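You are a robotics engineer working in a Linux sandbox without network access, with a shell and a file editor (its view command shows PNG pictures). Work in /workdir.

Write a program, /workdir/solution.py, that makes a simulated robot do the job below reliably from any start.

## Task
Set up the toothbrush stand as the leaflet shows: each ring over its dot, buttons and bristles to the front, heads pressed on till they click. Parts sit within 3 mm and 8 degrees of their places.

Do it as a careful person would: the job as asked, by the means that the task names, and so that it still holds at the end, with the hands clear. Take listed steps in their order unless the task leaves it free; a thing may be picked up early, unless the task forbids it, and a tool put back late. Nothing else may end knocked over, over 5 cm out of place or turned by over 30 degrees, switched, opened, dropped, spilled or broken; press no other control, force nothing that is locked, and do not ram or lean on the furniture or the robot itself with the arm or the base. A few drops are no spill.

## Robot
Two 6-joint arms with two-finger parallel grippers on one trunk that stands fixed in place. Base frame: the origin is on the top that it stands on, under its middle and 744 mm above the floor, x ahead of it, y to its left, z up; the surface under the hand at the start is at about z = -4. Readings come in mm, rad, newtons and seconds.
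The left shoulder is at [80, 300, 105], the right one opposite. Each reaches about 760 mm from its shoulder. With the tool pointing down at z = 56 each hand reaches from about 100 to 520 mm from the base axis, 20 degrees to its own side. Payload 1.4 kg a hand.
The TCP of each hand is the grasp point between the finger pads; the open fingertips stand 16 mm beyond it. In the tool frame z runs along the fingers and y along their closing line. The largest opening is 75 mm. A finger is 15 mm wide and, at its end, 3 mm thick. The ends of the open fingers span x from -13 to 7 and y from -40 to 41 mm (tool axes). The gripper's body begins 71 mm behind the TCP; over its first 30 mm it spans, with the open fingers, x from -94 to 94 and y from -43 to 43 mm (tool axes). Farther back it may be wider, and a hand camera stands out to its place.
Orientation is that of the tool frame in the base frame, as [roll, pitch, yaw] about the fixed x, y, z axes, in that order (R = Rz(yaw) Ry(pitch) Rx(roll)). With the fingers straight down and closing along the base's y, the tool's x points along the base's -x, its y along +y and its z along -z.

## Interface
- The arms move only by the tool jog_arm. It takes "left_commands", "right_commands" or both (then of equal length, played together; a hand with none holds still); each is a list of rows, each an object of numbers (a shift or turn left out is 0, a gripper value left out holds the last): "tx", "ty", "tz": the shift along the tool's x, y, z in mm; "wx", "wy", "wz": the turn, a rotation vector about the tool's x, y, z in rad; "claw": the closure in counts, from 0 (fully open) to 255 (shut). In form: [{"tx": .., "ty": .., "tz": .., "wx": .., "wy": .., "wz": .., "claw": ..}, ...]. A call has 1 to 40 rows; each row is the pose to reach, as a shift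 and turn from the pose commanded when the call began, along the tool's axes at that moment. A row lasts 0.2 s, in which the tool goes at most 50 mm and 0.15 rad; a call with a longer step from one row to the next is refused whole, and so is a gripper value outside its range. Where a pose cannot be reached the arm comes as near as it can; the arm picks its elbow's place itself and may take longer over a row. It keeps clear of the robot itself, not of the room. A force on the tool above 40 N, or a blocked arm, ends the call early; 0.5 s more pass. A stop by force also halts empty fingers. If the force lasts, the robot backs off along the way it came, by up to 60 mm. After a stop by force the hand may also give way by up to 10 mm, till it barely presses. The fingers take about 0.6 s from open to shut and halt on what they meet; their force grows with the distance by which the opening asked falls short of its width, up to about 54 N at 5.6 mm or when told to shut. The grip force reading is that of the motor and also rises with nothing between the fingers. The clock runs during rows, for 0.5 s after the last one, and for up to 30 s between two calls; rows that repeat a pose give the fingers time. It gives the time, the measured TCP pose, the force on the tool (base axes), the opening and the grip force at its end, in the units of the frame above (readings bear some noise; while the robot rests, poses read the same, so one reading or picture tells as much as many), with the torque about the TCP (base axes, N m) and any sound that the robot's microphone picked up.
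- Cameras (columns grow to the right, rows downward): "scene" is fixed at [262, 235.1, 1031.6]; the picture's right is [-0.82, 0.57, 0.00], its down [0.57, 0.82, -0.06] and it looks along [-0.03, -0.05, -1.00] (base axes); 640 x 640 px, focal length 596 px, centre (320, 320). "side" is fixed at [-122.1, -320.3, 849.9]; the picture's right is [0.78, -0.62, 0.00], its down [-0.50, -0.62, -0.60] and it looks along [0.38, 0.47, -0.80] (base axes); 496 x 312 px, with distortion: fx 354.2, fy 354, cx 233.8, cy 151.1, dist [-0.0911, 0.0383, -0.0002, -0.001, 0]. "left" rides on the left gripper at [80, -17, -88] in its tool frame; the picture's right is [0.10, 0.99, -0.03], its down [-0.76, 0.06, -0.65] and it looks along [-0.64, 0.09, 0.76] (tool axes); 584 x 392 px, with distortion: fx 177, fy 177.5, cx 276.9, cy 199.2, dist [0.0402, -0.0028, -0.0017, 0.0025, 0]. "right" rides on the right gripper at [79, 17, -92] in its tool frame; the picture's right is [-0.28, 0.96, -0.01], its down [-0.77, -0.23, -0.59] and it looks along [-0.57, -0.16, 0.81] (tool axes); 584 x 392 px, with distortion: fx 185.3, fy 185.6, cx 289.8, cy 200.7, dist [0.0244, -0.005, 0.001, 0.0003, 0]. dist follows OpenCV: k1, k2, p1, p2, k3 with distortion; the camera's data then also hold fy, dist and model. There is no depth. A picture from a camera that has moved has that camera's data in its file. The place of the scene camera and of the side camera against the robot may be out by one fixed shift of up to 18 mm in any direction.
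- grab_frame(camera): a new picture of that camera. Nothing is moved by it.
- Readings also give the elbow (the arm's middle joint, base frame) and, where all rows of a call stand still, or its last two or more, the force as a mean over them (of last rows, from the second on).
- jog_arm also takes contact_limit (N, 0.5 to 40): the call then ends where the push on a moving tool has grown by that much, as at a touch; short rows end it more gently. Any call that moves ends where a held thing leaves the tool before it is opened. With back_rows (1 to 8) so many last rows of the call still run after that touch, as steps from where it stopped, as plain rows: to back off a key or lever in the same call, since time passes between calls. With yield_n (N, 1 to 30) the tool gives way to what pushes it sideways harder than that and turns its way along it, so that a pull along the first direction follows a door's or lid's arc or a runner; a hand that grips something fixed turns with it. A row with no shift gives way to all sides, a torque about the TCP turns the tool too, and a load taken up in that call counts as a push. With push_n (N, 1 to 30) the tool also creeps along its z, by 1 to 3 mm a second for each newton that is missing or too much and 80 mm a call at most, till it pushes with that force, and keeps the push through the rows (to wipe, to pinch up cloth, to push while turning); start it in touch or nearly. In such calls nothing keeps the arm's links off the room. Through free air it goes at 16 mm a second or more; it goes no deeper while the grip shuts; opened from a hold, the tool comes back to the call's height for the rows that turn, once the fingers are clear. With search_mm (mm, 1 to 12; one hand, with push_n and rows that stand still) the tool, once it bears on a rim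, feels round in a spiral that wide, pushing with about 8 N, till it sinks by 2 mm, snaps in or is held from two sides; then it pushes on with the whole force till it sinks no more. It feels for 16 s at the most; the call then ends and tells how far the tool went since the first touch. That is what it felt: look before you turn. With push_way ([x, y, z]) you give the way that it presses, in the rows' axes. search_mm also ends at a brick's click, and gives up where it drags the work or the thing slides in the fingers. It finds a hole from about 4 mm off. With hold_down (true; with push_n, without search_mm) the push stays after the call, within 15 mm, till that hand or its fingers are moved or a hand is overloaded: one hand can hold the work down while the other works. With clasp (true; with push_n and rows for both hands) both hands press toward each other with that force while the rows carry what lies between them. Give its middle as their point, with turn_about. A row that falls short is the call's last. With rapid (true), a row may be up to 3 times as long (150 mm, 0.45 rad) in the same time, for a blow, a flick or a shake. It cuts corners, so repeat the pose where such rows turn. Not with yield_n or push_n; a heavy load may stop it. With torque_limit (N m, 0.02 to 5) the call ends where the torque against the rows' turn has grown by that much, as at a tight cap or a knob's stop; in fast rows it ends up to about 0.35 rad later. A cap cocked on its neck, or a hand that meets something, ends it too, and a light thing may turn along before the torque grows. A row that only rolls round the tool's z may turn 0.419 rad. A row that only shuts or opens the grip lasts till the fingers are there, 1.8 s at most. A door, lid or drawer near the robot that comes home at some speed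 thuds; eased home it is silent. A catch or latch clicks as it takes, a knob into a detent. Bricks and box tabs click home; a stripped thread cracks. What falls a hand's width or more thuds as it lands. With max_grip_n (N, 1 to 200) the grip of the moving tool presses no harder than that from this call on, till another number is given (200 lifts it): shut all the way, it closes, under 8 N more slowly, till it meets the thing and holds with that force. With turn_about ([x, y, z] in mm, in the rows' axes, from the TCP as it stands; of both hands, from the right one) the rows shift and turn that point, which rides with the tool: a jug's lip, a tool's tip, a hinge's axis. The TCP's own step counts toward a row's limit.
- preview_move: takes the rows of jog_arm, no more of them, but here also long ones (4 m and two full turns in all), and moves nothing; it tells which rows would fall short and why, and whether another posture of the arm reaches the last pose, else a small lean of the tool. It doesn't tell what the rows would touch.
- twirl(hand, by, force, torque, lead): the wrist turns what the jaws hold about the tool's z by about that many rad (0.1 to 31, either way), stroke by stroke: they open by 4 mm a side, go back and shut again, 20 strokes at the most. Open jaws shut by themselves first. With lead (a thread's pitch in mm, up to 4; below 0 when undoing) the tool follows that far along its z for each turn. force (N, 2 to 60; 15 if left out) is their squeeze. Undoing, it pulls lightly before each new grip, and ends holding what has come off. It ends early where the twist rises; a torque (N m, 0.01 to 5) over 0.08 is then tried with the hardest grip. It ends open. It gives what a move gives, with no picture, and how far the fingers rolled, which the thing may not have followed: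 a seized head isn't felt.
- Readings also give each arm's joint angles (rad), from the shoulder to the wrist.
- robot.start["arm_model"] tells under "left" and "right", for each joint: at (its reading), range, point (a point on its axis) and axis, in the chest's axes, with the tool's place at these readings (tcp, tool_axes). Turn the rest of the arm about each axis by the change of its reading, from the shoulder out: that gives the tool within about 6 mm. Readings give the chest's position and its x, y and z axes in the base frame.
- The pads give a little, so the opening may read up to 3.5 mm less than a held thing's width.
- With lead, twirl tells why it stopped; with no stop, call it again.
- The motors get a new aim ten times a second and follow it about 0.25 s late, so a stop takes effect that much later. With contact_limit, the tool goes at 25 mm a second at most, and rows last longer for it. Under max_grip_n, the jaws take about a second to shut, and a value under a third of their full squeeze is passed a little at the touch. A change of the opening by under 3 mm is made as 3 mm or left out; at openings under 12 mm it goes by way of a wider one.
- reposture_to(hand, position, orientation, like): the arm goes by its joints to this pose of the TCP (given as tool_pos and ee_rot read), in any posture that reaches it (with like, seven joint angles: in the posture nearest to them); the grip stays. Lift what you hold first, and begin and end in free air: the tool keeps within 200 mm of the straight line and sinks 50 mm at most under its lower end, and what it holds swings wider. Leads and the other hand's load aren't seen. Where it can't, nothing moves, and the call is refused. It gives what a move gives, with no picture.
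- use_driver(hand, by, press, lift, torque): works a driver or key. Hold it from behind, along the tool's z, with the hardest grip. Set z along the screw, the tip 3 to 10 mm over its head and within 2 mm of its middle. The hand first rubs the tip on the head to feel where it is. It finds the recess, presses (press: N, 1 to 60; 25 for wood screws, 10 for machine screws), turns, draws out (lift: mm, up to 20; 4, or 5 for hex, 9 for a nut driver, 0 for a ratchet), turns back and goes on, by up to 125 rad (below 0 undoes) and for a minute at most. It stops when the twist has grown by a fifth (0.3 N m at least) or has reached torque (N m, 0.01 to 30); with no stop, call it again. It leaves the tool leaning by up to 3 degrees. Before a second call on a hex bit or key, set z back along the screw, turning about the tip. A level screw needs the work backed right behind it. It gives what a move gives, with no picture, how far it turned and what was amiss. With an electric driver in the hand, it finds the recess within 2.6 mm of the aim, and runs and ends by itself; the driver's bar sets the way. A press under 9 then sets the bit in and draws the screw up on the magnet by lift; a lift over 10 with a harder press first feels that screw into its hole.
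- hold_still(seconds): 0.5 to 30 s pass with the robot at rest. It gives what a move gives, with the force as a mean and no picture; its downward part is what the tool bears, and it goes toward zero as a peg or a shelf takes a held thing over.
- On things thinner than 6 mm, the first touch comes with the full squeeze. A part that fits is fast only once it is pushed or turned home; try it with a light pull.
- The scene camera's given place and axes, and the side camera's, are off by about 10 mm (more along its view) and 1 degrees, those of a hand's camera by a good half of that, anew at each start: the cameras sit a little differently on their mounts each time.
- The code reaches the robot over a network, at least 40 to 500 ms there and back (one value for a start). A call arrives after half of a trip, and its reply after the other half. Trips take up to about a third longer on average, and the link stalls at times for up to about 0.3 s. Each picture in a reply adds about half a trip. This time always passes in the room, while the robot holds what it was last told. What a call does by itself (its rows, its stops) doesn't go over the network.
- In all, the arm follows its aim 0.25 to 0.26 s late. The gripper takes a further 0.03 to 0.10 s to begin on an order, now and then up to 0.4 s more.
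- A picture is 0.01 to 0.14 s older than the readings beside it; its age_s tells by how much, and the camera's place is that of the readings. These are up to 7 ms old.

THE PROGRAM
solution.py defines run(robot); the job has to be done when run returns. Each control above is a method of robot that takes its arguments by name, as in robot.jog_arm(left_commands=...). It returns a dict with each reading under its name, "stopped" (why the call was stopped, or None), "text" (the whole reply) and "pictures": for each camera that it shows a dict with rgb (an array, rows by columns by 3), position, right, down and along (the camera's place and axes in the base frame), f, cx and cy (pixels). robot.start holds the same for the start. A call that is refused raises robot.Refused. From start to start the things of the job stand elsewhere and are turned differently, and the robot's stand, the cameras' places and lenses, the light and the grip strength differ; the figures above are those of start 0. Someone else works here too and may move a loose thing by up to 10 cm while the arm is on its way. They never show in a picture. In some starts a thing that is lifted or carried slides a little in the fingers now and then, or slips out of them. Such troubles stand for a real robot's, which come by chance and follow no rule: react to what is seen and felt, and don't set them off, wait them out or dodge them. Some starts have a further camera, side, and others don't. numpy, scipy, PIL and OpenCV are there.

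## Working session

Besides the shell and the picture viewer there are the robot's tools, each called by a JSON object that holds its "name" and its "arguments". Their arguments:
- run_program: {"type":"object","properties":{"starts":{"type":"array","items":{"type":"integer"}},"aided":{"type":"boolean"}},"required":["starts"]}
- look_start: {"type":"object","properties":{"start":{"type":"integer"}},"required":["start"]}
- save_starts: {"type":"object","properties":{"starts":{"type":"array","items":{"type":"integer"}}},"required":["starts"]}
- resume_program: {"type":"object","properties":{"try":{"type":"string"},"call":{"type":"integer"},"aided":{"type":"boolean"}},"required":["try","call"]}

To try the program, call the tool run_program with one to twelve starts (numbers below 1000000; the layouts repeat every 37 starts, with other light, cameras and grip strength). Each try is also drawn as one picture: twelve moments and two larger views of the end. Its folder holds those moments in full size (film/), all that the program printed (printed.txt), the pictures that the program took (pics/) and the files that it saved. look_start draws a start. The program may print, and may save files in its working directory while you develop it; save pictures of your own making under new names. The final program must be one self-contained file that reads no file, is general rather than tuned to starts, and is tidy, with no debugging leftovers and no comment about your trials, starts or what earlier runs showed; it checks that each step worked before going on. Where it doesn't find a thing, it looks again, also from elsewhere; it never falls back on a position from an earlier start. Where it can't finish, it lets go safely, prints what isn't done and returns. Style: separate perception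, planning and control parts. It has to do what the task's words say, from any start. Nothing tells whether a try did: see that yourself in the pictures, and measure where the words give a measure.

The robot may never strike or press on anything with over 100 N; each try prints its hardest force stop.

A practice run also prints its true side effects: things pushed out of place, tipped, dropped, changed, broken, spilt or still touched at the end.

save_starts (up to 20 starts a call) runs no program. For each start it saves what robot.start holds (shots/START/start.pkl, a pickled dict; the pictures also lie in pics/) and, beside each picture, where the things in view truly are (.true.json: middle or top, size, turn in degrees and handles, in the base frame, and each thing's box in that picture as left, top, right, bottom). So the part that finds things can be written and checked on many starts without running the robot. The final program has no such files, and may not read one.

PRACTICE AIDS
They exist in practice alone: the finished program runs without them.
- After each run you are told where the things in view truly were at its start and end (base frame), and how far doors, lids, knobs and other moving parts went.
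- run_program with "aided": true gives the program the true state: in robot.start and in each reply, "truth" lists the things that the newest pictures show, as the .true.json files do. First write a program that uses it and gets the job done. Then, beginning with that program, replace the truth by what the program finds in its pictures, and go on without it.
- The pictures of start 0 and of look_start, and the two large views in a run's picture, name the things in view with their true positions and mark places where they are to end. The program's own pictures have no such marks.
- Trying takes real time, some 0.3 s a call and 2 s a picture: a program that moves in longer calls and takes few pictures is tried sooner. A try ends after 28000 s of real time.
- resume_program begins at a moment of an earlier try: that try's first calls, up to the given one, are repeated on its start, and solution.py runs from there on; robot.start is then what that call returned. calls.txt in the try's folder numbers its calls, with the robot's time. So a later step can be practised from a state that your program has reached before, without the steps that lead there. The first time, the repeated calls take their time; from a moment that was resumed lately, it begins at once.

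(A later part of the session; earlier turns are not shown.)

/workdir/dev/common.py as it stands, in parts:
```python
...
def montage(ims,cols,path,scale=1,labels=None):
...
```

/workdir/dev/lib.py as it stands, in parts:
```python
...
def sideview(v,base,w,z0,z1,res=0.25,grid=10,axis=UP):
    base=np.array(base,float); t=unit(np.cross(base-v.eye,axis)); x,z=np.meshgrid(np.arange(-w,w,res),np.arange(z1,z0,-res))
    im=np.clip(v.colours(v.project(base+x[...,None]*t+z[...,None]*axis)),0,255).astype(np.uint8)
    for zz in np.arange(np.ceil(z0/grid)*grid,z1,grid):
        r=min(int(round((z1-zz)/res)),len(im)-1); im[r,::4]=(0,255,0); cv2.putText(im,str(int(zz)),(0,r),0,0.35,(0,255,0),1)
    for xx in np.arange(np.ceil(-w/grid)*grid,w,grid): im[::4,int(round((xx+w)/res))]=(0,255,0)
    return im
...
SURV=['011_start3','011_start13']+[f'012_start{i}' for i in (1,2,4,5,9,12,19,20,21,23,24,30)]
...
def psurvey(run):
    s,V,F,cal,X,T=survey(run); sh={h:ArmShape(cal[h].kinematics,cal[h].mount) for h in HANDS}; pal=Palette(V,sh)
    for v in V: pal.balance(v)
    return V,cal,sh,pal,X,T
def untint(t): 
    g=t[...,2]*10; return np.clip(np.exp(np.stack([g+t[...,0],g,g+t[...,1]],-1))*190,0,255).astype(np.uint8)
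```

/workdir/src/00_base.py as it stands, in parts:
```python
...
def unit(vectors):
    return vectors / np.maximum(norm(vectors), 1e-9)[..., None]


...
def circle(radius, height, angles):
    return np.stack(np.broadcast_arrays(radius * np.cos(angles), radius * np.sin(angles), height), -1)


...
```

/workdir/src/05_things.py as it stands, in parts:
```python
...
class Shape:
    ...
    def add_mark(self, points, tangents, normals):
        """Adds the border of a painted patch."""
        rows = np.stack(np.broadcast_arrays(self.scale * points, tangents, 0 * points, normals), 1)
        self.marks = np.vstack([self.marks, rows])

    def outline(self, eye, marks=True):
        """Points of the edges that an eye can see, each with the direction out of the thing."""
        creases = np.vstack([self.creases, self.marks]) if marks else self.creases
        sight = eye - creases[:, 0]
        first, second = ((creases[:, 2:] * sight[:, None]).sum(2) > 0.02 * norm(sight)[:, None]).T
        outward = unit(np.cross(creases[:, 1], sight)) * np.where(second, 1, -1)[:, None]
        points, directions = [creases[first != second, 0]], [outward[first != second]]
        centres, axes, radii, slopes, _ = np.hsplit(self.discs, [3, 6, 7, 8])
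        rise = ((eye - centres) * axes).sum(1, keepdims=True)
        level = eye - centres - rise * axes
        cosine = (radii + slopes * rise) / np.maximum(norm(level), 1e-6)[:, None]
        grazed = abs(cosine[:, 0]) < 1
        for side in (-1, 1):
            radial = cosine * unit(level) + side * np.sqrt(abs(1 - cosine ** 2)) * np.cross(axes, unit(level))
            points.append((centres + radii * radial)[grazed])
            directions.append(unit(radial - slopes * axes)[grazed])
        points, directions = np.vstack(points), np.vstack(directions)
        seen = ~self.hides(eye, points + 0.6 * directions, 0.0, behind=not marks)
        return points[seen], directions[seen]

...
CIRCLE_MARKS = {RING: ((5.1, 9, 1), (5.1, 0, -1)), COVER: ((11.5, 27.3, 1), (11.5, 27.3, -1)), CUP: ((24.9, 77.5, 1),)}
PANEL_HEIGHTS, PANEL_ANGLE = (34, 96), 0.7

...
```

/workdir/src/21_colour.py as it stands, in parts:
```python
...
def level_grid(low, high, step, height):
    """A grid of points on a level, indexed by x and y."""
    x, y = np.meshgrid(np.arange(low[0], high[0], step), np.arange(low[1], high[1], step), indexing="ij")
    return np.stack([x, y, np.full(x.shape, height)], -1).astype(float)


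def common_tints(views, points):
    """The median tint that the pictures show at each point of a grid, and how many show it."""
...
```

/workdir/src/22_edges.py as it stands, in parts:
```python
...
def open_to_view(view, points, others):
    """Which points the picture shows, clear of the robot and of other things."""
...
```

View /workdir/pics/a.png

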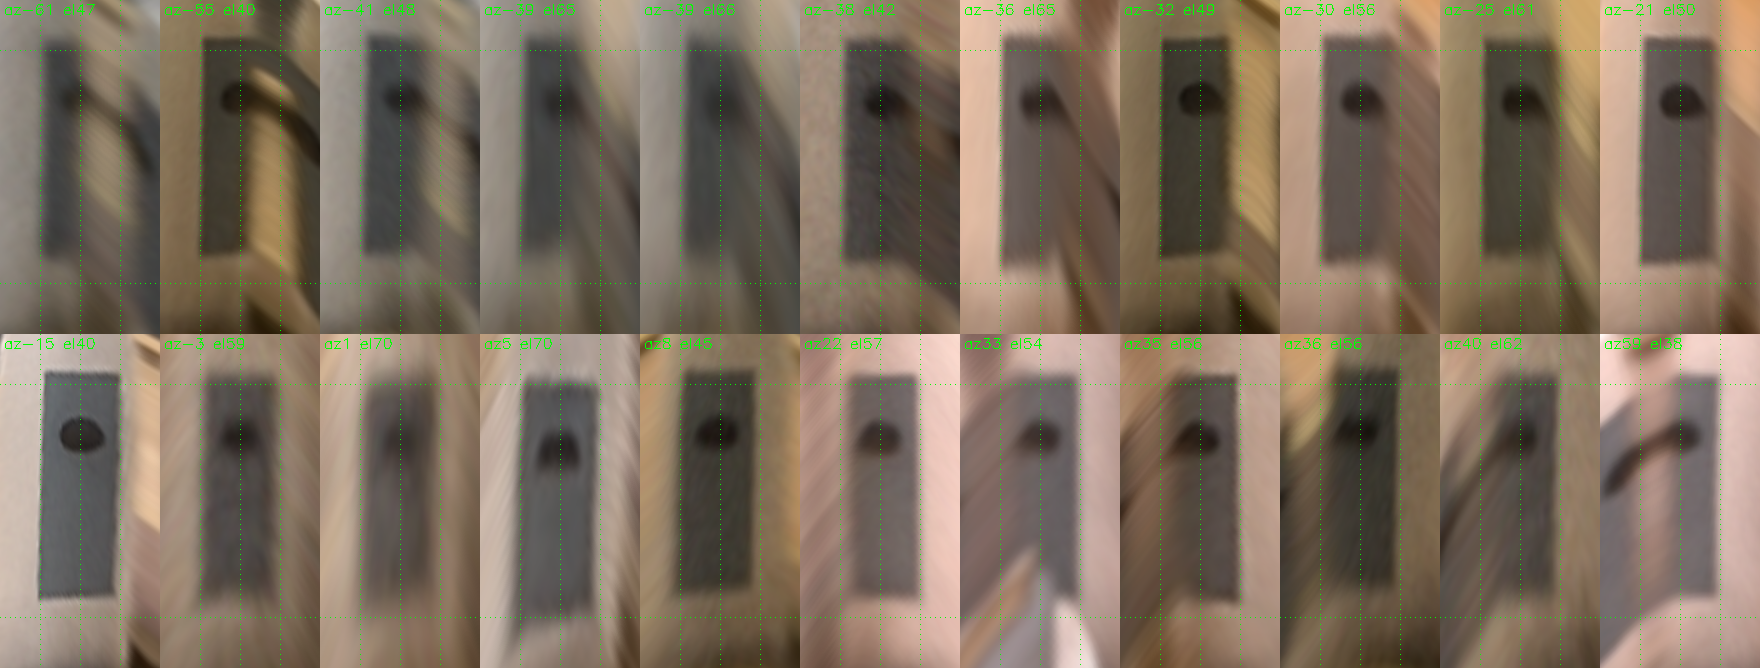

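```bash
cd /workdir && python - <<'E'
p='/workdir/src/05_things.py'; s=open(p).read()
s=s.replace("(34, 96), 0.7","(36, 103), 0.645")
s=s.replace('''        for side in (-1, 1):
            shape.add_mark(circle(kind.radius, np.linspace(*PANEL_HEIGHTS, 20), side * PANEL_ANGLE),
                           side * UP, circle(1, 0, side * PANEL_ANGLE))
''','''        arc = np.linspace(-0.8, 0.8, 7) * PANEL_ANGLE
        for side, height in zip((-1, 1), PANEL_HEIGHTS):
            shape.add_mark(circle(kind.radius, np.linspace(*PANEL_HEIGHTS, 24)[1:-1], side * PANEL_ANGLE),
                           side * UP, circle(1, 0, side * PANEL_ANGLE))
            shape.add_mark(circle(kind.radius, height, arc), circle(-side, 0, arc + np.pi / 2), circle(1, 0, arc))
''')
open(p,'w').write(s)
E
df -h /workdir | tail -1; du -sh runs; ls runs/012_start1 runs/012_start1/pics | head -20; head -c 600 runs/012_start1/calls.txt
cd dev; cat > t32.py <<'E'
from lib import *
V,cal,sh,pal,X,T=psurvey('012_start19'); ims=[]
for p,w,h in (((60,-300,0),130,200),((60,300,0),130,200),((0,0,0),90,200)):
    p=np.array(p,float); B=sorted([v for v in V if open_to_view(v,p[None]+[0,0,5],()).all() or (p[1] and open_to_view(v,p[None]*[1,.7,1],()).all())],key=lambda v:unit(v.eye-p)[2])
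    for v in B[:2]: ims.append(sideview(v,p,w,-40,h,.5,20)); print(p,v.eye)
montage(ims,3,'a.png')
ims=[]
for r in SURV[:8]:
    V,cal,sh,pal,X,T=psurvey(r); g=level_grid((-100,-750),(800,750),3,4); im=np.ascontiguousarray(untint(common_tints(V,g)[0]))
    for x in X[np.argsort(X[:,2])]:
        if x[2]>18: cv2.circle(im,(int((x[1]+750)/3),int((x[0]+100)/3)),2,tuple(int(c) for c in cv2.applyColorMap(np.uint8([[min(x[2],255)]]),cv2.COLORMAP_JET)[0,0][::-1]),-1)
    ims.append(im[::-1,::-1])
montage(ims,4,'b.png')
E
python t32.py
```

```text
/dev/vda        252G  2.6G   79G   4% /
950M	runs
runs/012_start1:
calls.txt
film
film.png
pics
printed.txt
solution.py
survey.pkl

runs/012_start1/pics:
000_left.json
000_left.png
000_right.json
000_right.png
000_scene.json
000_scene.png
000_side.json
000_side.png
011_left.json
011_left.png
1 3.9 s jog_arm
2 4.8 s reposture_to
3 6.5 s jog_arm
4 10.4 s jog_arm
5 11.3 s reposture_to
6 13.0 s jog_arm
7 15.3 s jog_arm
8 17.1 s jog_arm
9 17.3 s grab_frame
10 19.5 s jog_arm
11 19.7 s grab_frame
12 22.9 s jog_arm
13 23.2 s grab_frame
14 26.8 s jog_arm
15 27.0 s grab_frame
16 29.8 s jog_arm
17 30.0 s grab_frame
18 32.6 s jog_arm
19 32.8 s grab_frame
20 35.5 s jog_arm
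21 35.6 s grab_frame
22 38.9 s jog_arm
23 39.1 s grab_frame
24 41.9 s jog_arm
25 42.1 s grab_frame
26 45.3 s jog_arm
27 45.5 s grab_frame
28 48.1 s jog_arm
29 48.4 s grab_frame
30 51.2 s jog_arm
31 51.4 s grab_frame
32 53.6 [  60. -300.    0.] [195.78 212.38 298.43]
[  60. -300.    0.] [347.59 230.96 390.67]
[ 60. 300.   0.] [ 316.65 -349.03  276.59]
[ 60. 300.   0.] [ 217.79 -215.74  313.88]
[0. 0. 0.] [347.59 230.96 390.67]
[0. 0. 0.] [ 336.29 -210.35  385.43]
```

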